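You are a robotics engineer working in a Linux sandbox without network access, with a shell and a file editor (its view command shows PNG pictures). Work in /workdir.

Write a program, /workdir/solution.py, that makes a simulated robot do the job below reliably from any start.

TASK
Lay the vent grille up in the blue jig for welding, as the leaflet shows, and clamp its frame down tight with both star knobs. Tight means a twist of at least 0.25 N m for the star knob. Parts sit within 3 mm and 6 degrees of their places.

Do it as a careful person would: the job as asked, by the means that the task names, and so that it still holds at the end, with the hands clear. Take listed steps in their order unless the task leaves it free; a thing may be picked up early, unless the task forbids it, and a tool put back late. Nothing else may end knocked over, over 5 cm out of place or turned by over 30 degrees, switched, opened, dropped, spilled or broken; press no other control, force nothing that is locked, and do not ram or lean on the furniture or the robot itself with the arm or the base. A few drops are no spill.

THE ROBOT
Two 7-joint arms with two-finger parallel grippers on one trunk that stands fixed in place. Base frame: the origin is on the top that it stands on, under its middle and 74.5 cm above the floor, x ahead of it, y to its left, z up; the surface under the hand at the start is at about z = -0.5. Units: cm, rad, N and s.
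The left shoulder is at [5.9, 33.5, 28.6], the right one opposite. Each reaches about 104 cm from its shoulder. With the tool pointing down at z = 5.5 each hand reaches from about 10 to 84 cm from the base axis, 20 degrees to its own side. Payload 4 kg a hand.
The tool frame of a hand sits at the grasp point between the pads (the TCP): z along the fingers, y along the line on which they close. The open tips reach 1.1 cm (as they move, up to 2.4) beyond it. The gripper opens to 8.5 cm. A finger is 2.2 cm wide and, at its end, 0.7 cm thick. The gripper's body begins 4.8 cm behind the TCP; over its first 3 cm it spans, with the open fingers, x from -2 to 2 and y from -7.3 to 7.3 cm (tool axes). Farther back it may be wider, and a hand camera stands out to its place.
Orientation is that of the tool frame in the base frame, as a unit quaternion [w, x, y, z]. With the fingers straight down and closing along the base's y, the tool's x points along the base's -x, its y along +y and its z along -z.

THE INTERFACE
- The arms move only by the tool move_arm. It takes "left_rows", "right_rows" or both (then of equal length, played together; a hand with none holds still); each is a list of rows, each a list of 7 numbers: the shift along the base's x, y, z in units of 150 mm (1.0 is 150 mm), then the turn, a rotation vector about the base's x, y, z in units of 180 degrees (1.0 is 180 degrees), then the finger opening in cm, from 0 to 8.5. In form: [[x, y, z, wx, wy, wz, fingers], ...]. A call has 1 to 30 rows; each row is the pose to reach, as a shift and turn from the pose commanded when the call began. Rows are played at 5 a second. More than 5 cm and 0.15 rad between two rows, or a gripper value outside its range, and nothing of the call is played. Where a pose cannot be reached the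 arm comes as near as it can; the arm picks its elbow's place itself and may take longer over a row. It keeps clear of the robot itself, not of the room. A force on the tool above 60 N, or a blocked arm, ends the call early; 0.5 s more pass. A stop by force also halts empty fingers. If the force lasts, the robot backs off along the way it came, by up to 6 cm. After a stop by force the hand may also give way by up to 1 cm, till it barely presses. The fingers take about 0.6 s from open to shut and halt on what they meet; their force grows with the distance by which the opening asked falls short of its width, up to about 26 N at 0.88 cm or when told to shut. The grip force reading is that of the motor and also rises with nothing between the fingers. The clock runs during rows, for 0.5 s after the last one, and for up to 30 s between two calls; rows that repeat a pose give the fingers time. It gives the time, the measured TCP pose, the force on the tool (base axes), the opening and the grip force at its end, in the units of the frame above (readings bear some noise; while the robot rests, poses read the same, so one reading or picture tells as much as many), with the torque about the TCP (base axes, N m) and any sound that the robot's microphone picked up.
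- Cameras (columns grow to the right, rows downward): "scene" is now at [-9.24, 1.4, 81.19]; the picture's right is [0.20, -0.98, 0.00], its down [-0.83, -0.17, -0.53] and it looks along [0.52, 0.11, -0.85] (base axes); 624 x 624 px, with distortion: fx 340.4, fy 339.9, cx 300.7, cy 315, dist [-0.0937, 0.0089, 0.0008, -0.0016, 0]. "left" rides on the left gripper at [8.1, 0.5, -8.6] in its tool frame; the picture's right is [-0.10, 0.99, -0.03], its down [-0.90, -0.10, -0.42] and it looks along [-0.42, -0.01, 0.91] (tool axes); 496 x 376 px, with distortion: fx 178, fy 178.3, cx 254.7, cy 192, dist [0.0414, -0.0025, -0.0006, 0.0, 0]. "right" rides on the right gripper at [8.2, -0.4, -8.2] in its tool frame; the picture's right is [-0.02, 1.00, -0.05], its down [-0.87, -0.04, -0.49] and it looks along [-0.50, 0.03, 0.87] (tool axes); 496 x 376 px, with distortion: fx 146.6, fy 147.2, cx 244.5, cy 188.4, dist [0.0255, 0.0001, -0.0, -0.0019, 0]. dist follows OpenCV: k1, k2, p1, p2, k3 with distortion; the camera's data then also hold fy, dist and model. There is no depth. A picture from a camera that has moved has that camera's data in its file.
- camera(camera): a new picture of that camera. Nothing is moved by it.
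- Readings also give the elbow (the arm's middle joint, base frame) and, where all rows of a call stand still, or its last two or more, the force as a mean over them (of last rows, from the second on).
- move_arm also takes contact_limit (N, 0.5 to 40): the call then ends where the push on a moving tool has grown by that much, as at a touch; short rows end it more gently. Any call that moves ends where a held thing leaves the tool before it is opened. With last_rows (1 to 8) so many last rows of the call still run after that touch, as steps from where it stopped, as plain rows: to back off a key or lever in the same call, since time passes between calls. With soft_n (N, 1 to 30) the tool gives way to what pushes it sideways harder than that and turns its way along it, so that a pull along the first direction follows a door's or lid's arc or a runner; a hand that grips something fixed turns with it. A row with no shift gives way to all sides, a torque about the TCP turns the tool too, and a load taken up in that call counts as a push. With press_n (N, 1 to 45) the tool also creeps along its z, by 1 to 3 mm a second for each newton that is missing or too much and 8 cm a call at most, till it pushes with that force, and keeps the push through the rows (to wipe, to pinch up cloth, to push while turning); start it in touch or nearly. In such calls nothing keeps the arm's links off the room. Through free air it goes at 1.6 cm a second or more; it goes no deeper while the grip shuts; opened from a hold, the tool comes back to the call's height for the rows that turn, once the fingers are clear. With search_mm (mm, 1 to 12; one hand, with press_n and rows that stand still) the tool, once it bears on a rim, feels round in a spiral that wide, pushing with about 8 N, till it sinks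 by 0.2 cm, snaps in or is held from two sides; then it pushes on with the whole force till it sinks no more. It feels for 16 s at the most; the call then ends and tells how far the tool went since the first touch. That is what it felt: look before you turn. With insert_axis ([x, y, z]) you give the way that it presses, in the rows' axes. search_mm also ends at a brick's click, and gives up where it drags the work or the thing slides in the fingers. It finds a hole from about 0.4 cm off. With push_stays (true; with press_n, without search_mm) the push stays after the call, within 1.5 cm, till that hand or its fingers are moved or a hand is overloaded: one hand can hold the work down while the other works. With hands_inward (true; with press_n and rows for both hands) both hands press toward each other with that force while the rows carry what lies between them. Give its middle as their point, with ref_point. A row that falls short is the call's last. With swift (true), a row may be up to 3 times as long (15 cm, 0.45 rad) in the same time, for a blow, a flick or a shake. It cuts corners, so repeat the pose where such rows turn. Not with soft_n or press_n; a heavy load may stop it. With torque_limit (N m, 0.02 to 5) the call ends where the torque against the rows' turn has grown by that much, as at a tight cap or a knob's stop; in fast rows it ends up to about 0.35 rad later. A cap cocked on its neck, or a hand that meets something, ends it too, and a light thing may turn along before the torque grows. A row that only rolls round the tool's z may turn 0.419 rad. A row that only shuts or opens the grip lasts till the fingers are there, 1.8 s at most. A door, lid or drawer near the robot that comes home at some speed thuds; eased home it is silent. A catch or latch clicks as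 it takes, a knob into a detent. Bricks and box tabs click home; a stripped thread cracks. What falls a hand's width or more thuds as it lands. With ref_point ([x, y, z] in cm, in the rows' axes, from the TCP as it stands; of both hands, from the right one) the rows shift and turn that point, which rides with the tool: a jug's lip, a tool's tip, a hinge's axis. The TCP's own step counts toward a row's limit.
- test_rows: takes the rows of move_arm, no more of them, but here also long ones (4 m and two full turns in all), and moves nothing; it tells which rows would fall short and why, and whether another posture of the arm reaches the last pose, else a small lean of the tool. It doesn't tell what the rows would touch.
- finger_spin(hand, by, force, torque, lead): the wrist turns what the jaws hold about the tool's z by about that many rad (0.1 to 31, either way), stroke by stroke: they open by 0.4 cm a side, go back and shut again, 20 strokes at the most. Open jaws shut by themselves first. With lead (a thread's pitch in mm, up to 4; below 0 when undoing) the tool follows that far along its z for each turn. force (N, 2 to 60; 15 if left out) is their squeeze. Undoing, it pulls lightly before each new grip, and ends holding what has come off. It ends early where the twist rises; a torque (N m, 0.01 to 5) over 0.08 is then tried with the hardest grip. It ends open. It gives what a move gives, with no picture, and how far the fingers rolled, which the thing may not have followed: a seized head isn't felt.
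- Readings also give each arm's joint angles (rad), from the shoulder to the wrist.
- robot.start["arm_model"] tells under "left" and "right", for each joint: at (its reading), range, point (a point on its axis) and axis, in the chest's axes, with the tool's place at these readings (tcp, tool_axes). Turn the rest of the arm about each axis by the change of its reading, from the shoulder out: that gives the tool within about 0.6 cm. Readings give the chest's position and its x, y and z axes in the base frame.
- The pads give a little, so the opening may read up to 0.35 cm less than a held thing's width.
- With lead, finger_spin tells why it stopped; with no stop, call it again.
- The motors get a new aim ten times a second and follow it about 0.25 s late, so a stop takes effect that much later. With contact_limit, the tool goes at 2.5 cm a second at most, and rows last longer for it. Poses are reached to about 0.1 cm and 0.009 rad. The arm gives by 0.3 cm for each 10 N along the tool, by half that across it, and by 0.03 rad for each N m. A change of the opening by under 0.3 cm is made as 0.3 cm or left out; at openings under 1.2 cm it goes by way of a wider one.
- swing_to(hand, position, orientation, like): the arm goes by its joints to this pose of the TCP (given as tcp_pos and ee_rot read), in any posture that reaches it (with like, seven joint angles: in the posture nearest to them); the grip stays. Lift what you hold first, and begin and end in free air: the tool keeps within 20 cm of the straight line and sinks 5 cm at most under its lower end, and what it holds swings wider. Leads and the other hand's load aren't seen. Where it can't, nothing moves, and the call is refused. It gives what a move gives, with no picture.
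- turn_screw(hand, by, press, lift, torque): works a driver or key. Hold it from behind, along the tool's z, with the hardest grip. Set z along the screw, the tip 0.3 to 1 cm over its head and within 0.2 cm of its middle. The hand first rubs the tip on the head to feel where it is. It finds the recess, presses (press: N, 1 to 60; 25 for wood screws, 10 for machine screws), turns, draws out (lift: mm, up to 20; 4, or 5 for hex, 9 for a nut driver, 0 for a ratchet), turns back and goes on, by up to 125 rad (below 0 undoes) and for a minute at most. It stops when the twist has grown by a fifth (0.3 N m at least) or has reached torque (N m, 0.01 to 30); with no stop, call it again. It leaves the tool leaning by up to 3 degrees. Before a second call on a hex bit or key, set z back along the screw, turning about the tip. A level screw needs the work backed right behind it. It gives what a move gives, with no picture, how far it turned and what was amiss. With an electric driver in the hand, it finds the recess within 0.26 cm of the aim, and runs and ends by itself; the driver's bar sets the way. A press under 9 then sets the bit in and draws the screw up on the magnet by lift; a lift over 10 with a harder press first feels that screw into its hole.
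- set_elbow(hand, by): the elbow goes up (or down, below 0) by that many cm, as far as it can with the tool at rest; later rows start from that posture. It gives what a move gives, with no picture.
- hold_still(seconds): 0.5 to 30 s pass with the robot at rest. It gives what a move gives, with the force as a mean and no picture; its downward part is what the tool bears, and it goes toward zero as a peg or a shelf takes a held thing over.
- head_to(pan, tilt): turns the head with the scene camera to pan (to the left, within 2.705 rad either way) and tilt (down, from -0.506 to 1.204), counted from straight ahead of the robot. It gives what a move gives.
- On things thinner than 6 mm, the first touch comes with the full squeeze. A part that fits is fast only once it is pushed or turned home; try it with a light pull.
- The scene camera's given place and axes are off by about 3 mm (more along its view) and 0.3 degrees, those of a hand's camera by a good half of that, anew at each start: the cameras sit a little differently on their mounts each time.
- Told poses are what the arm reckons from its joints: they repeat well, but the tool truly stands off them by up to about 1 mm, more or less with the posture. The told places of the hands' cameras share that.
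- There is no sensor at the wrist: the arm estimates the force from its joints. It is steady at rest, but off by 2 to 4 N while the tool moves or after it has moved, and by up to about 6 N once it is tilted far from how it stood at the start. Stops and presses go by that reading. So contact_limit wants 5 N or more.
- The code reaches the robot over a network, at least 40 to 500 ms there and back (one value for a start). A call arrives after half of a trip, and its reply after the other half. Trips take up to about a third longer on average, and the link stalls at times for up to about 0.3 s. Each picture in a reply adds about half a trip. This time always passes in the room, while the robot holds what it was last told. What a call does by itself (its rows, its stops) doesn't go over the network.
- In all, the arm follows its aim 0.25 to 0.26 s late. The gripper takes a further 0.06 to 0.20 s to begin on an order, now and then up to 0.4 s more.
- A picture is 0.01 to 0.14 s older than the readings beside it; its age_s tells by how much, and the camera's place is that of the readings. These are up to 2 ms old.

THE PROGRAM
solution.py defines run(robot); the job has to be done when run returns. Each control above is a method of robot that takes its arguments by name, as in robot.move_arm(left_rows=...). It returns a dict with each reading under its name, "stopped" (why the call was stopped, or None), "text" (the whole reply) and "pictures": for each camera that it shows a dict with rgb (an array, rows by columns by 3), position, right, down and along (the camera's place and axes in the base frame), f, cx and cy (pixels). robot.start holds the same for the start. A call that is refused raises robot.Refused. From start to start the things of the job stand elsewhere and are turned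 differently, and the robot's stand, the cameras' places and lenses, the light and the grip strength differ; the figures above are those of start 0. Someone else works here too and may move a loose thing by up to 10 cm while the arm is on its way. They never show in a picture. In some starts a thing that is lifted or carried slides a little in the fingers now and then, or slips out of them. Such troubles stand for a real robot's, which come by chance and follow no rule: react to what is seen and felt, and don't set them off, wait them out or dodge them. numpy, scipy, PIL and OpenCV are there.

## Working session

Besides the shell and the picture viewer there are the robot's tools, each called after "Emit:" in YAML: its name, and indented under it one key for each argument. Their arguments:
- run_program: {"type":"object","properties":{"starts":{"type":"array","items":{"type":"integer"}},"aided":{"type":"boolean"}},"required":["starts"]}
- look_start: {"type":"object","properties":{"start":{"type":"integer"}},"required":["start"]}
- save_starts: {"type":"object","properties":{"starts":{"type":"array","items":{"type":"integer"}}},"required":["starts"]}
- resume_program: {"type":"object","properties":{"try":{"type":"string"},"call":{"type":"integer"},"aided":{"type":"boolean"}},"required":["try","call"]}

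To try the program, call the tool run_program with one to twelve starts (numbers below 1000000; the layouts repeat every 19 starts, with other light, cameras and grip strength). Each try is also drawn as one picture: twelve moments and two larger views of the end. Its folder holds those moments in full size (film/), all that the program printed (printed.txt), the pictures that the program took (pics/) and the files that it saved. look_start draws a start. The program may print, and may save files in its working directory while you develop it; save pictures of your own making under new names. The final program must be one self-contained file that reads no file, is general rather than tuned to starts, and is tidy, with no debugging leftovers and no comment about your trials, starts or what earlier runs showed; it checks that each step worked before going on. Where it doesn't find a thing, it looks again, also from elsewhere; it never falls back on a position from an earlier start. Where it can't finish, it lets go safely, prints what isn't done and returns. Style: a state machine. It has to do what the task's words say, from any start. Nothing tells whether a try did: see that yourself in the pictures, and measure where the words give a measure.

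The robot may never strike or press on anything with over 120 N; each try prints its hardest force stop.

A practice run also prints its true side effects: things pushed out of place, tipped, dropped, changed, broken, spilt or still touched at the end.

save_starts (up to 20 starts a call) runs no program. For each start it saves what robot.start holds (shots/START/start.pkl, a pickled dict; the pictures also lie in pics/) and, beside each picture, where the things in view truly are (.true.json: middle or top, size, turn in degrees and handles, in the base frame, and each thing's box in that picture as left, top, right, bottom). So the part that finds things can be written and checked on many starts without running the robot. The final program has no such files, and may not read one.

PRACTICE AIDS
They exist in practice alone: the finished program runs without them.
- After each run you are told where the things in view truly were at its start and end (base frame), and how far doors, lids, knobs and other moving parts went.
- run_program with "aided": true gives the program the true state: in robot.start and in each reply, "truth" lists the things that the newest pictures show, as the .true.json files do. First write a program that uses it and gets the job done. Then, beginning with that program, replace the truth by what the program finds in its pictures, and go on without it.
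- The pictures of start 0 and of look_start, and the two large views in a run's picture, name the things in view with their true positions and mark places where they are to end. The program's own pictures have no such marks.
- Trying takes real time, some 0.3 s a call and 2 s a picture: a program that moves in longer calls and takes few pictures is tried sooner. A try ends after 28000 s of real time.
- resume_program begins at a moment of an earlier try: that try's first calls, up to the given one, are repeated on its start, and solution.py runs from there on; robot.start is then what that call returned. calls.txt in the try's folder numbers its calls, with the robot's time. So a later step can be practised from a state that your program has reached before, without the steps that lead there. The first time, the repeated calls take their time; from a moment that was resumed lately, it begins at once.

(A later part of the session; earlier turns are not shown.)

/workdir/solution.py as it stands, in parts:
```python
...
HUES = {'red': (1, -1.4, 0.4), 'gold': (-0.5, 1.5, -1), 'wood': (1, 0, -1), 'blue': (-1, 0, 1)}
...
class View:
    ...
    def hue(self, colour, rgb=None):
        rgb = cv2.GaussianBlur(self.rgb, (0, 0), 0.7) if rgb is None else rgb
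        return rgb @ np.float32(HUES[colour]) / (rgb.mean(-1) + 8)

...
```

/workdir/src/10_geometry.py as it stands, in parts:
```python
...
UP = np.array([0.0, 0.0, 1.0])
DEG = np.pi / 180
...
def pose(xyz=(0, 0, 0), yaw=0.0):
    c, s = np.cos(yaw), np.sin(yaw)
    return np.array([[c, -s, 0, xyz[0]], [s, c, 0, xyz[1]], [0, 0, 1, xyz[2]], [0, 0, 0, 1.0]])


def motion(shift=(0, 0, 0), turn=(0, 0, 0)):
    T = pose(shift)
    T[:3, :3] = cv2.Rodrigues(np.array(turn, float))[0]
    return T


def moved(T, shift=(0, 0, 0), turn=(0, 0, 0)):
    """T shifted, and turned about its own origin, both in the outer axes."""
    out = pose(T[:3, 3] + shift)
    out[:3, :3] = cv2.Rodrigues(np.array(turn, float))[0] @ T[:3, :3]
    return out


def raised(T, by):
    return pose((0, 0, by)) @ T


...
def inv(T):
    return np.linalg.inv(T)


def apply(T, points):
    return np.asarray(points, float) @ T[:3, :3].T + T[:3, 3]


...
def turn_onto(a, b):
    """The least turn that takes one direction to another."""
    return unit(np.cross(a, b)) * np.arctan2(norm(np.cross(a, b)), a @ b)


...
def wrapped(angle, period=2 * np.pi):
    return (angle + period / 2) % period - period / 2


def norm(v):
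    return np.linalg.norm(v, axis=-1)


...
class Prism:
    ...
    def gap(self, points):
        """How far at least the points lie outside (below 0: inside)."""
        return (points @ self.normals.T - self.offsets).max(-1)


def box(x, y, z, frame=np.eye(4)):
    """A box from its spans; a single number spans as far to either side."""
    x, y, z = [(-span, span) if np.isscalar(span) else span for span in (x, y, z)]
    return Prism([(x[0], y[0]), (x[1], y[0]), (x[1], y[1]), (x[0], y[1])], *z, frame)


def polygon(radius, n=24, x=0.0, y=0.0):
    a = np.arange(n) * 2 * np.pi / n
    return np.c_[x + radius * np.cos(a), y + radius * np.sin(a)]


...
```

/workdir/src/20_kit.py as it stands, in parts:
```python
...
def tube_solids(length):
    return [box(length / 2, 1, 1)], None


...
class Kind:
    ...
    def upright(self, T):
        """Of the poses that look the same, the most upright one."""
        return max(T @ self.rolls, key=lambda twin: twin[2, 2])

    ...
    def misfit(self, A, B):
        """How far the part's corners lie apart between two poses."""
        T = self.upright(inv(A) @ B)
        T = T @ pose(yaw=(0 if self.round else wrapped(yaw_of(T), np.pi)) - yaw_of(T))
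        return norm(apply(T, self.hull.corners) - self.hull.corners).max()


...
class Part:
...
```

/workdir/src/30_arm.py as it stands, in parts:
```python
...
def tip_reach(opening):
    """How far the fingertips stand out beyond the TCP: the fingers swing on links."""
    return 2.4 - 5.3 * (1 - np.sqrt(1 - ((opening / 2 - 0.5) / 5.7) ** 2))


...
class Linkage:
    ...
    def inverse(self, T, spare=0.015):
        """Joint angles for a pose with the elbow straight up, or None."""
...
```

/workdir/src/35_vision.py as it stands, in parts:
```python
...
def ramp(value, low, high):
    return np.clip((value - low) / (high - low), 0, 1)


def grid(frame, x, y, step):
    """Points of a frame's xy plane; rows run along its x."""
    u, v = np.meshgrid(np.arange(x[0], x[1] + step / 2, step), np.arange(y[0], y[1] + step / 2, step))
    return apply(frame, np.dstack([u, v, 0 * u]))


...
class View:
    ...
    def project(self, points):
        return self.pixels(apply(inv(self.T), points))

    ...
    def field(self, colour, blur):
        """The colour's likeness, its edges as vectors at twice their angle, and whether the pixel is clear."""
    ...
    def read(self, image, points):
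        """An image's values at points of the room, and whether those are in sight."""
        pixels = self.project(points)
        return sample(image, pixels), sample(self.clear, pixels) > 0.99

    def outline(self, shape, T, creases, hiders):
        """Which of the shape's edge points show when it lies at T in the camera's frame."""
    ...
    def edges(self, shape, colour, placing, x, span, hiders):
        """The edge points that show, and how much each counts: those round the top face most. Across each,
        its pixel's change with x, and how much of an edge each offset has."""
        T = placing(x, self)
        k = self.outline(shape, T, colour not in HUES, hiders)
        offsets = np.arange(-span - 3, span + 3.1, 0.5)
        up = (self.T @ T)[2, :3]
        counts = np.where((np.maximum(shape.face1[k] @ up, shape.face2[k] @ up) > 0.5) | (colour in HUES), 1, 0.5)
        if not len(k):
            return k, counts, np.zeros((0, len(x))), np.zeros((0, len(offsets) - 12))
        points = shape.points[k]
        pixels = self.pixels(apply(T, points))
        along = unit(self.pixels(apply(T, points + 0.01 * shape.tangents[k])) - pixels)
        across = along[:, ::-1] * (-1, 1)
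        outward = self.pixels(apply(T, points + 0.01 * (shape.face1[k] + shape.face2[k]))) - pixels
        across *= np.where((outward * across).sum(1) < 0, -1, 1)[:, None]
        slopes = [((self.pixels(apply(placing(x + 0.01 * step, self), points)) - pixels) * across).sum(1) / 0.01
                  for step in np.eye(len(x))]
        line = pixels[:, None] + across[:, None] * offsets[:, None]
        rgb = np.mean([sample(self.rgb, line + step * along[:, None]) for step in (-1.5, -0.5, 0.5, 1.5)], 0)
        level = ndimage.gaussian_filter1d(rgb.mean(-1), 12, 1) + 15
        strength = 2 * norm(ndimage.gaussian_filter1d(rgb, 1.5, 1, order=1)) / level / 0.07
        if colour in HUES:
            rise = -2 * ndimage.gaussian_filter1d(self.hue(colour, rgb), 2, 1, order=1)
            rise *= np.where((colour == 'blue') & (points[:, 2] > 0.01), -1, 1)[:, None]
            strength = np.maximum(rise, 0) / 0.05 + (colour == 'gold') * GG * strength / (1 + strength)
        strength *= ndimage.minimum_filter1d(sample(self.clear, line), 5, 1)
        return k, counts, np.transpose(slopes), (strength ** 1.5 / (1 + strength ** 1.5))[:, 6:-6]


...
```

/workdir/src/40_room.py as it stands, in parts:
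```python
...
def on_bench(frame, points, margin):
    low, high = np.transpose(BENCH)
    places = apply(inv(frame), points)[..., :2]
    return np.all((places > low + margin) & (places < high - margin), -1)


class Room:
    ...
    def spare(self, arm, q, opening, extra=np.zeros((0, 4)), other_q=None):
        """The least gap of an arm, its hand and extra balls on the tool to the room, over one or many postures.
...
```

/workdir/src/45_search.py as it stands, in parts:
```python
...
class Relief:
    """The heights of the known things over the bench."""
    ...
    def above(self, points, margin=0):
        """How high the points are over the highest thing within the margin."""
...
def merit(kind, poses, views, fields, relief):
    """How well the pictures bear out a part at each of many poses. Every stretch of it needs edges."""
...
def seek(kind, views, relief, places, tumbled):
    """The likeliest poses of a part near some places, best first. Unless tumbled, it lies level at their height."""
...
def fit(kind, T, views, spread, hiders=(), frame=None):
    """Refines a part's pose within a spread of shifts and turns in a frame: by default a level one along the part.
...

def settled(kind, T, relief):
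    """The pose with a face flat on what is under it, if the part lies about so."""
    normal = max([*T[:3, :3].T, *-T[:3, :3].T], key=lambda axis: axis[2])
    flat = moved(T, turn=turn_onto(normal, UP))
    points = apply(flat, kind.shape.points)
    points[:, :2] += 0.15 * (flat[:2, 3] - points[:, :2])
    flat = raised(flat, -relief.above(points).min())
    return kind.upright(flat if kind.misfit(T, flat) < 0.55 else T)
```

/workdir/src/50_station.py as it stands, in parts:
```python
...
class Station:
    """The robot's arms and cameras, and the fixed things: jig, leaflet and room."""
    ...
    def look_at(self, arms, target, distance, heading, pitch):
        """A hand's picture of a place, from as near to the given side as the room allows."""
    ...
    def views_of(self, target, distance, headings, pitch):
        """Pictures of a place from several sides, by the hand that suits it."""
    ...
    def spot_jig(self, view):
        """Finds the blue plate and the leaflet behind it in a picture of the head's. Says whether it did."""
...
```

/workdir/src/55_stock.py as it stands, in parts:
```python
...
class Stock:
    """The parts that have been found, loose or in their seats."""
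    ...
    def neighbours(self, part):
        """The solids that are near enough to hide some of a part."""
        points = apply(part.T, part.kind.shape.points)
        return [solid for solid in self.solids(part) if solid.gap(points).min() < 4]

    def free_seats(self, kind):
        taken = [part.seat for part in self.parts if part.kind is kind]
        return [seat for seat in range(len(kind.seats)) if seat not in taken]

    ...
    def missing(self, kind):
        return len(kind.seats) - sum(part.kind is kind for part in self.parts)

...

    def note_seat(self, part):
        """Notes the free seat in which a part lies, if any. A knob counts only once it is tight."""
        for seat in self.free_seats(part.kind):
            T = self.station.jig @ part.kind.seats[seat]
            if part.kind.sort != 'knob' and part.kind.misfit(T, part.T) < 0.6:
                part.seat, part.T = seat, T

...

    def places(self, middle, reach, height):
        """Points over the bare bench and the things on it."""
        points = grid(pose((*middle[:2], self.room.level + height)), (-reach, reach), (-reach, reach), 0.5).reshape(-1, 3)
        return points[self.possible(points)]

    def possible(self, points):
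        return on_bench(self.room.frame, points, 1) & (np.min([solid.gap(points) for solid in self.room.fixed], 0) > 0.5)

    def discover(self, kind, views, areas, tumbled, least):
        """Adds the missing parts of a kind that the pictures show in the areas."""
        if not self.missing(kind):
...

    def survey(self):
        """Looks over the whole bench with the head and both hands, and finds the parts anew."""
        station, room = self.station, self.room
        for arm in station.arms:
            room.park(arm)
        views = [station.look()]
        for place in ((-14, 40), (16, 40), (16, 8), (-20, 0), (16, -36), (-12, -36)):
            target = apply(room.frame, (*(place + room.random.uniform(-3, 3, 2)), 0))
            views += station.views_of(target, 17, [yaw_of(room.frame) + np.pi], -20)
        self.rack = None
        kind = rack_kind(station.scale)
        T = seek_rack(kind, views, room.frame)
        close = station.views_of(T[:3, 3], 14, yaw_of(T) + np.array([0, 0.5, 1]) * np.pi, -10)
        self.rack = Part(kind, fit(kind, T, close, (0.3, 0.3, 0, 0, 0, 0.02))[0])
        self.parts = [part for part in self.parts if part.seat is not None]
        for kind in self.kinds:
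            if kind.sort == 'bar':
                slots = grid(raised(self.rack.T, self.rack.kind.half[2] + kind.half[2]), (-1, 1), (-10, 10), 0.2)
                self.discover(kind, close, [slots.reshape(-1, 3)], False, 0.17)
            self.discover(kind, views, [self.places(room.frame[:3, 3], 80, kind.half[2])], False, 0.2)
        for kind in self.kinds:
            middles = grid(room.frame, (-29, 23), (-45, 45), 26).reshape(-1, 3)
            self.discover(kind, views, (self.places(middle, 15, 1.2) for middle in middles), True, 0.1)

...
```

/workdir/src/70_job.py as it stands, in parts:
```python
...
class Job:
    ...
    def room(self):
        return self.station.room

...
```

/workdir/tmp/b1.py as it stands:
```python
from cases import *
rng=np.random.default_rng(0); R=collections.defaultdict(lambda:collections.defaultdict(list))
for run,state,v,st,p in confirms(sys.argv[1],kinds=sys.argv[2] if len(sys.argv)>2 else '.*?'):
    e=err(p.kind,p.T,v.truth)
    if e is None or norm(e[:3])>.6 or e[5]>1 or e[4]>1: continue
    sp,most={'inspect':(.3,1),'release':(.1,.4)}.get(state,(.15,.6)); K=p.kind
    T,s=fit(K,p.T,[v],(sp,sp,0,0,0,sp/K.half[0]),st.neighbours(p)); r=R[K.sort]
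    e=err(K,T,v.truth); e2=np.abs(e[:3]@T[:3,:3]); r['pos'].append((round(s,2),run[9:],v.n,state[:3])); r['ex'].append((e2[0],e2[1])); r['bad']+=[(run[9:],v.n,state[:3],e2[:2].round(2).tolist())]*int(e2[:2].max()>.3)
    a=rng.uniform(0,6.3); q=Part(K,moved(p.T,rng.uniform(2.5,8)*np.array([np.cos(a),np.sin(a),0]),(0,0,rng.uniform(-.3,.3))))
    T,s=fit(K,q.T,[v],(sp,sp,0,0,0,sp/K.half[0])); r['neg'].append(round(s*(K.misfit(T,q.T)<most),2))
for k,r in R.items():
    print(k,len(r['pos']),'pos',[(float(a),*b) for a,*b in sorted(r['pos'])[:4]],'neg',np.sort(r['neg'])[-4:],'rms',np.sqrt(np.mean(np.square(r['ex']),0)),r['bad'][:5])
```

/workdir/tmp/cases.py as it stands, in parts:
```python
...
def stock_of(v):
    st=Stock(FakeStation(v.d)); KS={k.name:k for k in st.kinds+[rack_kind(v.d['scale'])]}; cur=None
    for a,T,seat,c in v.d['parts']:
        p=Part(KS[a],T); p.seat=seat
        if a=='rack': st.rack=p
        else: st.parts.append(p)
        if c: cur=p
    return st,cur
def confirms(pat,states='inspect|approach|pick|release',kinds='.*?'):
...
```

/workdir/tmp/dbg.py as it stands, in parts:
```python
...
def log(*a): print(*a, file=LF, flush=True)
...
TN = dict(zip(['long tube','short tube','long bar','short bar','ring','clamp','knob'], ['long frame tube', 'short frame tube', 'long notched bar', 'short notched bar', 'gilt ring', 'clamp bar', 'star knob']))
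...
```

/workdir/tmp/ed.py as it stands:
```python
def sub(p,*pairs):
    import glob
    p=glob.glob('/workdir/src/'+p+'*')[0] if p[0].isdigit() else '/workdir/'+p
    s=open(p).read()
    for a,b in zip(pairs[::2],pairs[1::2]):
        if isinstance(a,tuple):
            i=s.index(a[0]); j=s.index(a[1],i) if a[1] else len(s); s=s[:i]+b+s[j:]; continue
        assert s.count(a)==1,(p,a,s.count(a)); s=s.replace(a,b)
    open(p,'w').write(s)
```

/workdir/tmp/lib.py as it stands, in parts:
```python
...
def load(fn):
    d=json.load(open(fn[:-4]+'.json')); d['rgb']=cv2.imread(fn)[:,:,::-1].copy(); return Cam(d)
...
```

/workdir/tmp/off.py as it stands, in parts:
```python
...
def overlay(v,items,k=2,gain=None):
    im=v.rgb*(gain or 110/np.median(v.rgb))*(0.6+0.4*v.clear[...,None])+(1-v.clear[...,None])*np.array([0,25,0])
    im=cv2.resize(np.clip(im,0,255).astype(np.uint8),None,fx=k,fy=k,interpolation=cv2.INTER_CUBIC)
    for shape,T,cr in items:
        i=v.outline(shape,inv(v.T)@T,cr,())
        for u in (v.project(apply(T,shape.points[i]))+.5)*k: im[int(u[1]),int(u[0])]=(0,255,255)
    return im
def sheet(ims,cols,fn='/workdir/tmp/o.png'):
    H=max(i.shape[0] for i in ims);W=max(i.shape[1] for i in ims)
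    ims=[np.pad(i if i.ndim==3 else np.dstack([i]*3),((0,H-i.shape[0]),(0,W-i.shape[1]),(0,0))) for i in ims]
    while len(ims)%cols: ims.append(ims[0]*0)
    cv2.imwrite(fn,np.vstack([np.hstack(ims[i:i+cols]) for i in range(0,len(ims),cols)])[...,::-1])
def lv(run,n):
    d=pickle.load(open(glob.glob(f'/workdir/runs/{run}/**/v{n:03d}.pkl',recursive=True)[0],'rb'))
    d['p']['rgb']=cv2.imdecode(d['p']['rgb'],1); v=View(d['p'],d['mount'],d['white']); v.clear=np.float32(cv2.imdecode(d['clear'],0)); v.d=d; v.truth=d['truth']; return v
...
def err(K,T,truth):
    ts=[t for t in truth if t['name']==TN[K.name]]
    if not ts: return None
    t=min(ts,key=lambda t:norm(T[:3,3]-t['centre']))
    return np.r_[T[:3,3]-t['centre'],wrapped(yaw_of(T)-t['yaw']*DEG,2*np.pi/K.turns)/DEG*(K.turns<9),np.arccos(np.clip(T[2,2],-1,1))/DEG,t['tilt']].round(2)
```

View /workdir/tmp/o.png

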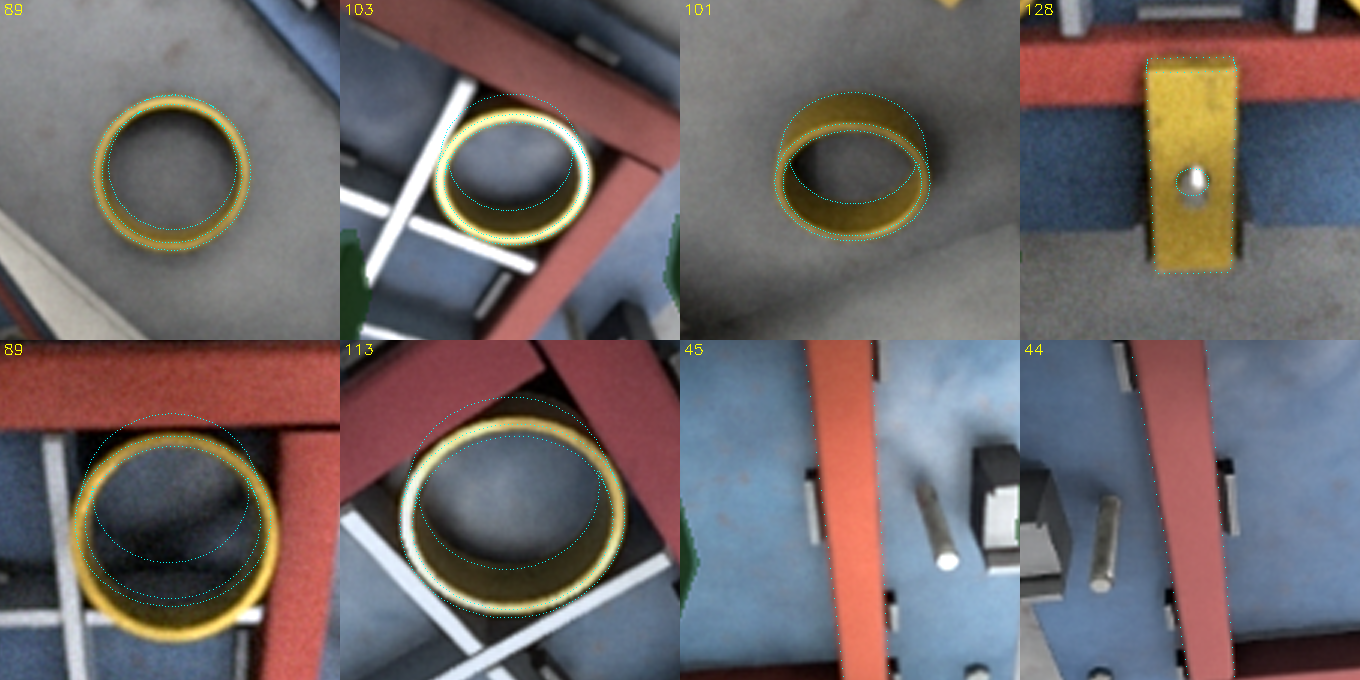

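```bash
cd /workdir/tmp && export OMP_NUM_THREADS=1 OPENBLAS_NUM_THREADS=1; python3 - <<'E'
from ed import sub
sub('35',"k = self.outline(shape, T, colour not in HUES, hiders)","plain = colour in HUES and (colour != 'gold' or GG < 2)\n        k = self.outline(shape, T, not plain, hiders)",
"> 0.5) | (colour in HUES), 1","> 0.5) | plain, 1","        if colour in HUES:\n            rise","        if GG == 3 and colour == 'gold': strength *= 0.3 + 0.7 * ndimage.maximum_filter1d(ramp(self.hue(colour, rgb), 0.05, 0.2), 11, 1)\n        if plain:\n            rise")
sub('tmp/b1.py',"r['ex'].append((e2[0],e2[1]));","r['ex'].append((e2[0],e2[1])); r['g'].append(((run,v.d['cam'],*(T[:2,3]-e[:2]).round(1)),T[:2,3]));",
"r['bad'][:5])","r['bad'][:5],'scatter',np.percentile([norm(x-np.mean([y for h,y in r['g'] if h==g],0)) for g,x in r['g'] if sum(h==g for h,y in r['g'])>2],(50,90,100)))")
E
(GG=2 python3 b1.py '011_*' 'ring|clamp' > g1.txt &  GG=3 python3 b1.py '011_*' 'ring|clamp' > g2.txt; wait); cat g1.txt g2.txt;  GG=0.6 python3 b1.py '011_*' 'ring|clamp' | grep -o scatter.*
```

```text
ring 92 pos [(0.73, '16', 107, 'pic'), (0.82, '0', 110, 'ins'), (0.84, '0', 104, 'ins'), (0.84, '8', 95, 'ins')] neg [0.28 0.28 0.33 0.36] rms [0.054 0.053] [] scatter [0.02  0.045 0.058]
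clamp 40 pos [(0.93, '16', 128, 'rel'), (0.94, '8', 118, 'rel'), (0.95, '0', 121, 'rel'), (0.95, '18', 148, 'rel')] neg [0.33 0.33 0.35 0.41] rms [0.052 0.042] [] scatter [0.013 0.045 0.071]
ring 92 pos [(0.73, '16', 107, 'pic'), (0.82, '0', 110, 'ins'), (0.84, '0', 104, 'ins'), (0.84, '8', 95, 'ins')] neg [0.15 0.17 0.19 0.29] rms [0.055 0.053] [] scatter [0.02  0.045 0.058]
clamp 40 pos [(0.93, '16', 128, 'rel'), (0.93, '8', 118, 'rel'), (0.95, '0', 121, 'rel'), (0.95, '18', 148, 'rel')] neg [0.14 0.23 0.26 0.35] rms [0.052 0.042] [] scatter [0.013 0.045 0.071]
scatter [0.042 0.111 0.354]
scatter [0.028 0.069 0.121]
```

```bash
cd /workdir/tmp && export OMP_NUM_THREADS=1 OPENBLAS_NUM_THREADS=1; python3 - <<'E'
from ed import sub
sub('35',"plain = colour in HUES and (colour != 'gold' or GG < 2)","plain = colour == 'blue' or (colour == 'red' and GG < 2)","if GG == 3 and colour == 'gold': strength","if colour in ('gold', 'red'): strength")
E
(GG=3 python3 b1.py '011_*' '\w+ tube' > g1.txt &  GG=0 python3 b1.py '011_*' '\w+ tube' > g2.txt; wait); cat g1.txt g2.txt
```

```text
tube 100 pos [(0.51, '16', 30, 'pic'), (0.55, '18', 30, 'pic'), (0.58, '10', 24, 'pic'), (0.6, '10', 42, 'pic')] neg [0.17 0.22 0.24 0.81] rms [0.069 0.045] [] scatter [0.027 0.07  0.125]
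tube 100 pos [(0.52, '10', 45, 'rel'), (0.58, '0', 44, 'rel'), (0.59, '10', 39, 'rel'), (0.6, '12', 45, 'rel')] neg [0.08 0.08 0.13 0.83] rms [0.069 0.052] [] scatter [0.033 0.072 0.108]
```

```bash
cd /workdir && tail -n 12 runs/011_start4/log.txt | cut -c1-250; ls runs/011_start4 | head -20 | tr '\n' ' '; grep -n "swing" runs/011_start4/calls.txt | tail -n 12 | cut -c1-260; grep -v "fit disc" runs/011_start9/log.txt | sed -n 1,30p | cut -c1-150
```

```text
  CAL left [30.782, 22.107, 0.8, 0.175, 1.071] [ 0.08 -0.21  0.07]
  play touch_plate [-0.04 -0.02  1.8 ] F [-0.  1.  1.] M [-0.44 -0.05  0.02] op 0.00 stopped in row 18 (right hand): the force on the tool change
  TROUBLE the right arm was stopped on its way: it found no way there; nothing moved
RECOVER t216 r162 c10 
MEASURE t216 r162 c10 
  play touch_plate [ 0.01 -0.03  1.88] F [ 0. -1.  1.] M [ 0.22  0.19 -0.01] op 0.00 stopped in row 16 (left hand): the force on the tool changed
  CAL left [30.78, 22.11, 0.78, 0.175, 1.072] [ 0.07 -0.21  0.05]
  play touch_plate [-0.04 -0.06  1.83] F [-0.  2.  1.] M [-0.61 -0.2  -0.05] op 0.00 stopped in row 19 (right hand): the force on the tool change
  TROUBLE the right arm was stopped on its way: it found no way there; nothing moved
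RECOVER t326 r239 c15 
MEASURE t326 r239 c15 
FINISH t326 r239 c15 
calls.txt film film.png log.txt pics printed.txt solution.py v000.pkl v001.pkl v002.pkl v003.pkl v004.pkl v005.pkl v006.pkl v007.pkl v008.pkl v009.pkl v010.pkl v011.pkl v012.pkl 103:103 294.3 s swing_to
104:104 297.6 s swing_to
105:105 300.9 s swing_to
106:106 303.3 s swing_to
107:107 305.7 s swing_to
108:108 308.1 s swing_to
109:109 310.5 s swing_to
113:113 324.1 s swing_to
116:116 328.4 s swing_to
117:117 331.1 s swing_to
118:118 333.7 s swing_to
119:119 336.4 s swing_to
MEASURE t0 r0 c0 
  play touch_plate [-0.    0.02  1.15] F [ 1. -0.  1.] M [ 0.15  0.13 -0.02] op 0.00 stopped in row 23 (left hand): the force on the tool changed
  CAL left [28.481, 18.873, 0.05, -0.025, 1.059] [-0.   -0.17  0.57]
  play touch_plate [-0.02 -0.04  1.23] F [-1.  1.  0.] M [-0.17 -0.08  0.02] op 0.00 stopped in row 24 (right hand): the force on the tool change
  CAL right [28.461, 18.964, 0.13, -0.023, 1.059] [0.08 0.06 0.14]
SURVEY t149 r142 c20 
  fit seek_rack rack v12 [ 25.8 -17.   -0.3] d [0.09 0.11 0.  ] [ 0.   0.  -0.4] sup 0.88 0.00 
  fit survey rack v19 [ 25.9 -16.9  -0.3] d [ 0.07 -0.03  0.  ] [ 0.   0.  -0.1] sup 0.81 0.00 
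CHOOSE t272 r326 c89 
INSPECT t272 r326 c89 
  TROUBLE no hand can get a look at that place
RECOVER t272 r327 c89 
SEARCH t308 r344 c89 
CHOOSE t341 r368 c95 
INSPECT t341 r368 c95 
  TROUBLE no hand can get a look at that place
RECOVER t341 r368 c95 
SEARCH t351 r373 c95 
CHOOSE t370 r391 c100 
INSPECT t370 r391 c100 
  TROUBLE no hand can get a look at that place
RECOVER t370 r391 c101 
SEARCH t380 r395 c101 
CHOOSE t394 r410 c106 
INSPECT t394 r410 c106 
  TROUBLE no hand can get a look at that place
RECOVER t394 r410 c106 
SEARCH t404 r416 c106 
CHOOSE t426 r433 c111 
INSPECT t426 r433 c112 
```

```bash
cd /workdir/tmp && cat p.py | head -40; python3 - <<'E'
from off import *
v=lv('011_start4',6); 
st=pickle.load(open('/workdir/shots/4/start.pkl','rb'))
class R: start=st
s=Station(R); print(s.spot_jig(lv('011_start4',0)))
import itertools
for n in range(5,14):
    v=lv('011_start4',n)
    if v.d['cam']=='right': print(n,v.d['tool'][:3,3],s.arms[1].linkage.inverse(v.d['tool']))
arm=s.arms[1]
s.bring=lambda a,T:print('goal',T[:3,3],T[:3,2],a.linkage.inverse(T),s.room.spare(a,a.linkage.inverse(T),8.5)); s.look=lambda a:None; arm.grip=lambda f:None
home = np.arctan2(*(arm.linkage.base - s.jig[:2, 3])[::-1])
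for heading, pitch, distance, y in [(20, 20, 10, 5), (110, -20, 14, 0), (200, -20, 9, -8), (290, 20, 9, -6), (335, 0, 19, 0)]: s.look_at([arm], apply(s.jig, (0, y, 0)), distance, home + heading * DEG, pitch)
print(arm.linkage.limits.T)
E
```

```text
# planner on true starts, offline
from off import *
class R:
    class Refused(Exception): pass
def setup(n):
    r=R(); r.start=pickle.load(open(f'/workdir/shots/{n}/start.pkl','rb')); r.camera=lambda camera:r.start
    tr=json.load(open(f'/workdir/shots/{n}/pics/000_scene.true.json'))['things']
    st=Station(r); v=st.look(); assert st.spot_jig(v); S=st.scale=tr[0]['size'][0]/29.1; st.jig[2,3]=tr[0]['centre'][2]
    st.room=Room(st.arms,raised(st.jig,-S),st.spot_leaflet(v)); st.jig_shape=jig_shape(S); st.jig_for={a:st.jig for a in st.arms}
    sk=Stock(st); KS={TN[k.name]:k for k in sk.kinds}
    for t in tr:
        K=KS[t['name']]; sk.parts.append(Part(K,pose((*t['centre'][:2],st.room.level+K.half[2]+1.2*S*(K.sort=='bar')),t['yaw']*DEG)))
    return st,sk
if __name__=='__main__':
  for n in eval(sys.argv[1]):
    st,sk=setup(n); t=time.time(); pl=Planner(sk); o=[f'{time.time()-t:.0f}s']
    if n==0: print({k.name:len(g) for k,g in pl.grasps.items()})
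    extra=True
    while sk.wanted():
        K=sk.wanted(); ps=[p for p in sk.parts if p.kind is K and p.seat is None]
        if not ps: sk.parts.append(Part(K,T0)); continue
        p=min(ps,key=lambda p:norm((p.T-st.jig)[:2,3])); T0=p.T; t=time.time(); s=None; txt=''
        try:
          for _ in range(3):
            a,g,op=pl.pick(p,[]); s=pl.seating(a,K,g,sk.relief(p)); T=p.T@g.tool; tilt=np.arccos(-T[2,2].clip(-1,1))/DEG
            txt+=a.side[0].upper()+(f'/{tilt:.0f}' if tilt>1 else '')+(f'+{op-g.width:.1f}' if op-g.width<.9 else '')+'!'*int(g.rough)
            if s: txt+='~'*int(abs(s[1][2,2])<.9999); break
            p.T=pl.resting(a,p,g)@inv(g.tool); txt+='>'
        except Trouble as e: txt+=str(e)
        p.seat=s[0] if s else sk.free_seats(K)[0]; p.T=st.jig@K.seats[p.seat]
        if len(txt)>1 or time.time()-t>2: o.append(f'{K.name}:{txt}({time.time()-t:.0f}s)')
    print(n,' '.join(o),flush=True)
True
6 [28.98 25.05 10.13] [ 1.129  0.744 -0.     1.529 -0.244  0.557 -2.573]
13 [28.88 24.96 10.14] [ 1.13   0.743 -0.     1.53  -0.242  0.56  -2.57 ]
goal [28.978 25.086 10.139] [ 0.02   0.341 -0.94 ] [ 1.129  0.745 -0.     1.528 -0.245  0.557 -2.57 ] 8.713563344452776
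goal [22.906 23.048 16.972] [ 0.341 -0.02  -0.94 ] [ 1.458  0.747 -0.     1.264  0.385  1.14  -1.68 ] 2.5979071550425035
goal [31.148 10.749  8.515] [ 0.02   0.341 -0.94 ] [ 0.932  0.591 -0.     1.948 -0.564  0.359  1.088] 11.20542391230607
goal [28.898 16.853  9.199] [ 0.341 -0.02  -0.94 ] [ 1.329  0.749 -0.     1.558  0.475  0.827  1.431] 8.11342112682112
goal [30.737 23.303 19.4  ] [ 0.  0. -1.] [ 1.155  0.822 -0.     0.969 -0.     1.351  2.714] 7.476941717307688
[[-3.054 -2.199 -3.054  0.035 -3.054 -2.042 -3.054]
 [ 3.054  2.199  3.054  2.531  3.054  2.042  3.054]]
```

```bash
cd /workdir/tmp && export OMP_NUM_THREADS=1 OPENBLAS_NUM_THREADS=1; python3 - <<'E'
from ed import sub
sub('35',"import os; GG = float(os.environ.get('GG', 0))\n","",
"        plain = colour == 'blue' or (colour == 'red' and GG < 2)\n        k = self.outline(shape, T, not plain, hiders)","        by_hue = colour in ('blue', 'wood')\n        k = self.outline(shape, T, not by_hue, hiders)","| plain, 1","| by_hue, 1",
("        level = ndimage.gaussian_filter1d(rgb.mean","        strength *= ndimage.minimum"),'''        if by_hue:
            rise = -2 * ndimage.gaussian_filter1d(self.hue(colour, rgb), 2, 1, order=1)
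            rise *= np.where((colour == 'blue') & (points[:, 2] > 0.01), -1, 1)[:, None]
            strength = np.maximum(rise, 0) / 0.05
        else:
            level = ndimage.gaussian_filter1d(rgb.mean(-1), 12, 1) + 15
            strength = 2 * norm(ndimage.gaussian_filter1d(rgb, 1.5, 1, order=1)) / level / 0.07
            if colour in HUES:
                strength *= 0.3 + 0.7 * ndimage.maximum_filter1d(ramp(self.hue(colour, rgb), 0.05, 0.2), 11, 1)
''',"slopes @ step) < 1.2)","slopes @ step) < 1.4)")
E
cat > b2.py <<'E'
from cases import *
rng=np.random.default_rng(0); R=collections.defaultdict(list)
for run,state,v,st,p in confirms(sys.argv[1],'has_slid',sys.argv[2]):
    e=err(p.kind,p.T,v.truth); K=p.kind
    ts=[t for t in v.truth if t['name']==TN[K.name] and norm(t['centre']-v.d['tool'][:3,3])<10]
    if not ts or ts[0]['tilt']>0: continue
    # believed pose from the log
    l=[l for l in open(f'/workdir/runs/{run}/log.txt') if 'has_slid' in l and ' v%d '%v.n in l][0]
    prev=lv(run,v.n-1)
    if prev.d['cam']=='scene': continue
    T0=v.d['tool']@inv(prev.d['tool'])@stock_of(prev)[1].T
    if norm(T0[:3,3]-ts[0]['centre'])>.25: continue
    pads=v.d['tool']@pose((0,0,tip_reach(2*K.half[1])-.7)); views=[v,lv(run,v.n+1)]
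    for dz in (0,.5):
        T,s=fit(K,raised(T0,dz),views,(0.3,0.03,0.3,0.005,0.3/K.half[0],0.003),frame=pads)
        c=inv(pads)@T@inv(T0)@pads; R[K.sort,dz].append((c[0,3],c[2,3],c[0,2]/DEG,s))
for k,r in R.items(): r=np.array(r); print(k,len(r),'mean',r.mean(0),'sd',r.std(0),'max',np.abs(r).max(0)[:3],'minsup %.2f'%r[:,3].min())
E
(python3 b2.py '011_*' '\w+ tube|\w+ bar' > g1.txt &  python3 b2.py '011_*' 'ring|clamp|knob' > g2.txt; wait); cat g1.txt g2.txt
```

```text
('tube', 0) 21 mean [ 0.006  0.321 -0.37   0.976] sd [0.074 0.093 0.594 0.04 ] max [0.188 0.446 1.886] minsup 0.88
('tube', 0.5) 21 mean [ 0.008  0.277 -0.312  0.977] sd [0.076 0.089 0.571 0.037] max [0.196 0.43  1.783] minsup 0.89
('bar', 0) 23 mean [-0.014  0.076 -0.172  0.902] sd [0.085 0.121 0.614 0.114] max [0.194 0.291 1.524] minsup 0.60
('bar', 0.5) 23 mean [-0.038 -0.174 -0.633  0.928] sd [0.095 0.147 1.099 0.072] max [0.211 0.425 2.614] minsup 0.70
('ring', 0) 20 mean [0.019 0.013 0.011 0.979] sd [0.077 0.05  0.262 0.021] max [0.179 0.121 0.608] minsup 0.93
('ring', 0.5) 20 mean [0.023 0.009 0.046 0.979] sd [0.078 0.049 0.262 0.021] max [0.183 0.112 0.573] minsup 0.93
('clamp', 0) 10 mean [ 0.016  0.12  -0.244  0.964] sd [0.069 0.062 0.486 0.08 ] max [0.158 0.226 1.517] minsup 0.74
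('clamp', 0.5) 10 mean [ 0.038  0.086 -0.022  0.967] sd [0.074 0.062 0.507 0.082] max [0.17  0.203 1.337] minsup 0.74
('knob', 0) 1 mean [0.009 0.05  2.792 0.872] sd [0. 0. 0. 0.] max [0.009 0.05  2.792] minsup 0.87
('knob', 0.5) 1 mean [0.043 0.011 3.085 0.813] sd [0. 0. 0. 0.] max [0.043 0.011 3.085] minsup 0.81
```

```bash
cd /workdir/tmp && export OMP_NUM_THREADS=1 OPENBLAS_NUM_THREADS=1; python3 - <<'E'
from ed import sub
sub('20',"return [box(length / 2, 1, 1)], None","return [box(length / 2, 1, 1)], [box(length / 2, 0.975, 0.975)]")
sub('45',('def settled(',None),'''def squared(T):
    """The pose, rolled about the part's length till a face is up."""
    return T @ motion(turn=(-wrapped(np.arctan2(T[2, 1], T[2, 2]), np.pi / 2), 0, 0))


def settled(kind, T, relief):
    """The pose with a face flat on what is under it, or None if the part would not stay so."""
    normal = max([*T[:3, :3].T, *-T[:3, :3].T], key=lambda axis: axis[2])
    flat = moved(T, turn=turn_onto(normal, UP))
    points = apply(flat, kind.shape.points)
    points[:, :2] += 0.15 * (flat[:2, 3] - points[:, :2])
    heights = relief.above(points)
    feet = (points - flat[:3, 3])[heights < heights.min() + 0.1, :2]
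    return raised(flat, -heights.min()) if (feet @ polygon(1).T).max(0).min() > -0.1 else None
''')
sub('55',('    def note_seat','    def places'),'''    def seat_under(self, part):
        """The free seat in which a part seems to lie, or None. A knob may still be high on its stud."""
        kind, slack = part.kind, 0.4 * (part.kind.sort == 'knob')
        return next((seat for seat in self.free_seats(kind)
                     if kind.misfit(raised(self.station.jig @ kind.seats[seat], slack), part.T) < 0.6 + slack), None)

    def confirm(self, part, views, spread, most):
        """The part's pose as the pictures show it, or None if that is not within most of where it should be."""
        T, support = fit(part.kind, part.T, views, (spread, spread, 0, 0, 0, spread / part.kind.half[0]), self.neighbours(part))
        return T if support > 0.45 and part.kind.misfit(part.T, T) < most else None

''',('    def places','    def possible'),'''    def places(self, middle, reach, height):
        """Points over the bare bench and the things on it."""
        points = grid(pose((*middle[:2], self.room.level + height)), (-reach, reach), (-reach, reach), 0.5).reshape(-1, 3)
        return points[on_bench(self.room.frame, points, 1) & (np.min([solid.gap(points) for solid in self.room.fixed], 0) > 0.5)]

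    def slots(self, kind):
        """Points at which the middle of a bar in the rack may lie."""
        return grid(raised(self.rack.T, self.rack.kind.half[2] + kind.half[2]), (-1, 1), (-10, 10), 0.2).reshape(-1, 3)

''',('    def possible','    def survey'),'''    def readings(self, kind, views, places, tumbled):
        """The poses that the pictures suggest for a part near some places, each with how far it is to be believed.
        The more plainly a part would lie, the sooner that is believed."""
        relief, fields = self.relief(), [view.field(kind.colour, 1.0) for view in views]
        spread = np.array([0.3, 0.1, 0.15, 0.1, 0.12 / kind.half[0], 0.12 / kind.half[0]])

        def weighed(T, free, prior):
            T, support = fit(kind, T, views, spread * free, self.neighbours(Part(kind, T)))
            return prior * support ** 2 * merit(kind, T[None], views, fields, relief)[0], kind.upright(T)

        guesses = []
        for T, score in zip(*seek(kind, views, relief, places, tumbled)):
            if score > 0.1 and norm(places[:, :2] - T[:2, 3]).min() < 0.6 and all(kind.misfit(T, other) > 0.5 for other in guesses):
                guesses.append(T)
        for T in guesses[:8]:
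            if tumbled:
                belief, T = weighed(T, 1, 0.7)
                yield belief, T
                if not kind.round:
                    belief, T = weighed(squared(T), (1, 2, 2, 0, 1, 1), 0.85)
                    yield belief, T
                T = settled(kind, T, relief)
            if T is not None:
                yield weighed(T, (1, 1, 0, 0, 0, 1), 1.0)

    def discover(self, kind, views, areas, least):
        """Adds the missing parts of a kind that the pictures show. An area is its places, and whether a part may lie tumbled."""
        if not self.missing(kind):
            return
        finds = [find for places, tumbled in areas if len(places) for find in self.readings(kind, views, places, tumbled)]
        relief = self.relief()
        for belief, T in sorted(finds, key=lambda find: -find[0]):
            doubts = sum(ghost.kind is kind and norm((ghost.T - T)[:2, 3]) < 3 for ghost in self.phantoms)
            buried = np.mean(relief.above(apply(T, kind.shape.core), 0.2) < -0.2)
            known = any(part.kind is kind and kind.misfit(part.T, T) < 1.8 for part in self.parts)
            if belief > min(least + 0.08 * doubts, 0.25) and buried < 0.3 and not known and self.missing(kind):
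                self.parts.append(Part(kind, T))
                relief = self.relief()

''',("        for kind in self.kinds:\n            if kind.sort == 'bar'",None),'''        self.take_stock(views, close)

    def take_stock(self, views, close):
        middle = self.room.frame[:3, 3]
        for kind in self.kinds:
            if kind.sort == 'bar':
                self.discover(kind, close, [(self.slots(kind), False)], 0.1)
            self.discover(kind, views, [(self.places(middle, 80, kind.half[2]), False)], 0.12)
        for kind in self.kinds:
            middles = grid(self.room.frame, (-29, 23), (-45, 45), 26).reshape(-1, 3)
            self.discover(kind, views, [(self.places(middle, 15, 1.2), True) for middle in middles], 0.05)

    def search(self, lost):
        """Looks from three sides at where a part was last, and finds the loose parts there anew."""
        middle = np.r_[lost.T[:2, 3], self.room.level + 1.5]
        headings = self.room.random.uniform(0, 2 * np.pi) + np.array([0, 2.1, 4.2])
        views = self.station.views_of(middle, 13 + lost.kind.half[0] / 3, headings, 10)
        near = [part for part in self.parts if part.seat is None and norm(part.T[:3, 3] - middle) < 12]
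        gone = [lost] + [part for part in near if part is not lost and self.confirm(part, views, 0.15, 0.6) is None]
        self.parts = [part for part in self.parts if part not in gone]
        for kind in (kind for kind in self.kinds if any(part.kind is kind for part in gone)):
            areas = [(self.places(middle, 5, 1.2), True), (self.places(middle, 15, 1.2), True),
                     (self.places(middle, 15, kind.half[2]), False)]
            if kind.sort == 'bar' and norm(self.rack.T[:3, 3] - middle) < 20:
                areas.append((self.slots(kind), False))
            self.discover(kind, views, areas, 0.1)
        if self.missing(lost.kind):
            self.phantoms.append(lost)
''')
E
cat > b3.py <<'E'
# replay searches
from cases import *
_r=Stock.readings; B=[]
def rd(s,*a):
    for b,T in _r(s,*a): B.append((b,T)); yield b,T
Stock.readings=rd
def searches(pat):
    for f in sorted(glob.glob('/workdir/runs/%s/log.txt'%pat)):
        run=f.split('/')[-2]; L=open(f).read().split('\n'); k=0
        for i,l in enumerate(L):
            m=l.startswith('SEARCH') and re.search(r' v(\d+)(?:-(\d+))?',L[i+1])
            if m:
                k+=1
                if run in('011_start8','011_start12') and k>2: break
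                yield run,int(m[1]),int(m[2] or int(m[1])+2)
if __name__=='__main__':
  part,of=eval(sys.argv[2]); sel=eval(sys.argv[3]) if len(sys.argv)>3 else None
  for j,(run,n,n2) in enumerate(searches(sys.argv[1])):
    if j%of!=part or (sel and (int(run[9:]),n) not in sel): continue
    views=[lv(run,i) for i in range(n,n2+1)]; st,cur=stock_of(views[0])
    if cur is None: continue
    st.station.views_of=lambda *a:views; before=list(st.parts); B[:]=[]; t=time.time(); st.search(cur); tr=[t for v in views for t in v.truth or []]
    new=[p for p in st.parts if p not in before]; o=[]
    for p in new:
        b=[b for b,T in B if T is p.T][0]; e=err(p.kind,p.T,tr); rival=max([b for b,T in B if norm((T-p.T)[:2,3])>3]+[0])
        o.append('%s b%.2f/%.2f %s'%(p.kind.name,b,rival,e if e is None else '%s yaw%.0f tilt %.0f/%.0f'%(e[:3].round(1).tolist(),*e[3:])))
    print(run[9:],n,cur.kind.name if not new else '','; '.join(o) or 'NONE %.2f'%max([b for b,T in B]+[0]),'%.0fs'%(time.time()-t),flush=True)
    pickle.dump((run,n,n2,[(p.kind.name,p.T) for p in new] or [(cur.kind.name,cur.T)]),open('/workdir/tmp/res/%s_%d.pkl'%(run[9:],n),'wb'))
E
mkdir -p res; cat > par.sh <<'E'
#!/bin/bash
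export OMP_NUM_THREADS=1 OPENBLAS_NUM_THREADS=1; cd /workdir/tmp
python3 $1 "$2" 0,2 "${@:3}" > g1.txt 2>&1 & python3 $1 "$2" 1,2 "${@:3}" > g2.txt 2>&1; wait; cat g1.txt g2.txt | sort -s -k1,1n -k2,2n
E
chmod +x par.sh; time ./par.sh b3.py '011_start[018]*'
```

```text
0 24  long tube b0.47/0.16 [0.0, -0.1, -0.0] yaw-0 tilt 0/0 10s
0 48  short tube b0.55/0.08 [-0.0, -0.0, -0.0] yaw-0 tilt 0/0 9s
0 89  ring b0.27/0.02 [0.0, -0.0, -0.0] yaw0 tilt 0/0 6s
8 60  short bar b0.28/0.10 [-0.1, -0.1, 0.3] yaw-1 tilt 10/0 18s
8 74  short bar b0.33/0.08 [-0.1, 0.0, 0.0] yaw-0 tilt 0/0 14s
10 54  long bar b0.18/0.17 [16.2, -22.2, 0.1] yaw-1 tilt 148/0 13s
10 55  long bar b0.16/0.09 [20.4, -23.2, -0.2] yaw-8 tilt 151/0 7s
10 59 long bar NONE 0.00 4s
10 126  clamp b0.34/0.02 [0.0, 0.0, -0.0] yaw-0 tilt 0/0 6s
10 137  knob b0.17/0.02 [-0.0, -0.0, 0.0] yaw1 tilt 0/0 7s
10 152  knob b0.13/0.06 [-6.9, -16.6, 0.0] yaw9 tilt 0/0 6s
12 59  short bar b0.29/0.10 [0.0, -0.0, 0.0] yaw0 tilt 0/0 17s
12 67  short bar b0.33/0.10 [-0.1, -0.1, 0.2] yaw0 tilt 10/0 14s
16 90  ring b0.32/0.03 [-0.1, -0.1, 0.0] yaw0 tilt 22/21 6s
16 96  ring b0.51/0.21 [-0.0, 0.0, 0.0] yaw0 tilt 0/0 10s
16 108  ring b0.49/0.20 [0.0, 0.0, 0.0] yaw0 tilt 0/0 8s
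16 143 knob NONE 0.00 2s
16 146 knob NONE 0.00 3s
16 149 knob NONE 0.03 4s
18 65  short bar b0.26/0.15 [0.0, 0.0, 0.0] yaw-0 tilt 0/0 16s
18 71  short bar b0.25/0.14 [-0.0, -0.3, 0.1] yaw-1 tilt 15/0 20s
18 81  short bar b0.46/0.05 [0.1, 0.0, -0.0] yaw0 tilt 0/0 18s
18 105  ring b0.42/0.00 [-0.0, -0.0, -0.0] yaw-0 tilt 0/0 6s
18 122  ring b0.41/0.02 [-0.0, 0.0, -0.0] yaw0 tilt 0/0 8s
18 158 knob NONE 0.00 3s
18 164 knob NONE 0.08 5s
18 170 knob NONE 0.09 5s
18 176  knob b0.48/0.00 [0.1, -0.1, -0.2] yaw-0 tilt 180/180 4s
18 182 knob NONE 0.07 5s
18 188 knob NONE 0.09 4s
18 194  knob b0.45/0.00 [-0.0, -0.1, -0.1] yaw-1 tilt 0/0 4s
18 200  knob b0.35/0.00 [-0.0, -0.0, -0.1] yaw-0 tilt 0/0 4s
18 206  knob b0.39/0.00 [-0.0, -0.1, -0.1] yaw-0 tilt 0/0 4s
18 212  knob b0.35/0.00 [-0.0, -0.1, -0.1] yaw0 tilt 0/0 5s
real	2m24.682s
user	4m23.513s
sys	0m10.288s
```

```bash
cd /workdir/tmp && export OMP_NUM_THREADS=1 OPENBLAS_NUM_THREADS=1; cat > d3.py <<'E'
from cases import *
ims=[]
for s,n in eval(sys.argv[2]):
    run='%s_start%d'%(sys.argv[1],s); views=[lv(run,i) for i in range(n,n+3)]; st,cur=stock_of(views[0]); K=cur.kind; st.parts.remove(cur)
    t=min([t for v in views for t in v.truth if t['name']==TN[K.name]],key=lambda t:norm(t['centre']-cur.T[:3,3]))
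    T=pose(t['centre'],t['yaw']*DEG); rel=st.relief(); F=[v.field(K.colour,1.) for v in views]
    T,sup=fit(K,T,views,(.1,.1,0,0,0,.01),st.neighbours(Part(K,T))); print(s,n,t['tilt'],'sup %.2f merit %.2f'%(sup,merit(K,T[None],views,F,rel)[0]),'bare %.2f'%merit(K,T[None],views,F,Relief(raised(st.room.frame,T[2,3]-K.half[2]-st.room.level),[]))[0],[round(float(v.read(f[...,0],apply(T,K.shape.core))[0].mean()),2) for v,f in zip(views,F)])
    R=pickle.load(open('res/%d_%d.pkl'%(s,n),'rb'))[3][0][1]
    for v in views:
        k=2.5; crop=130; im=overlay(v,[(K.shape,R,True)],k); im=np.pad(im,((crop,crop),(crop,crop),(0,0))); c=np.int32(v.project(T[:3,3]).clip(0,v.rgb.shape[1::-1])*k)+crop; ims.append(im[c[1]-crop:c[1]+crop,c[0]-crop:c[0]+crop].copy())
sheet(ims,6)
E
python3 d3.py 011 "(8,60),(12,67),(18,71),(18,158),(10,152),(18,164),(18,182),(10,137)"
```

```text
8 60 0 sup 0.73 merit 0.42 bare 0.45 [0.99, 0.97, 0.98]
12 67 0 sup 0.68 merit 0.43 bare 0.43 [1.0, 1.0, 1.0]
18 71 0 sup 0.80 merit 0.36 bare 0.36 [0.89, 0.85, 0.95]
18 158 0 sup 0.97 merit 0.42 bare 0.42 [1.0, 1.0, 1.0]
10 152 0 sup 0.98 merit 0.04 bare 0.42 [0.21, 0.99, 1.0]
18 164 57 sup 0.35 merit 0.22 bare 0.22 [0.91, 0.99, 0.78]
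18 182 90 sup 0.36 merit 0.13 bare 0.18 [0.99, 0.74, 0.86]
10 137 0 sup 0.91 merit 0.21 bare 0.21 [1.0, 0.8, 0.11]
```

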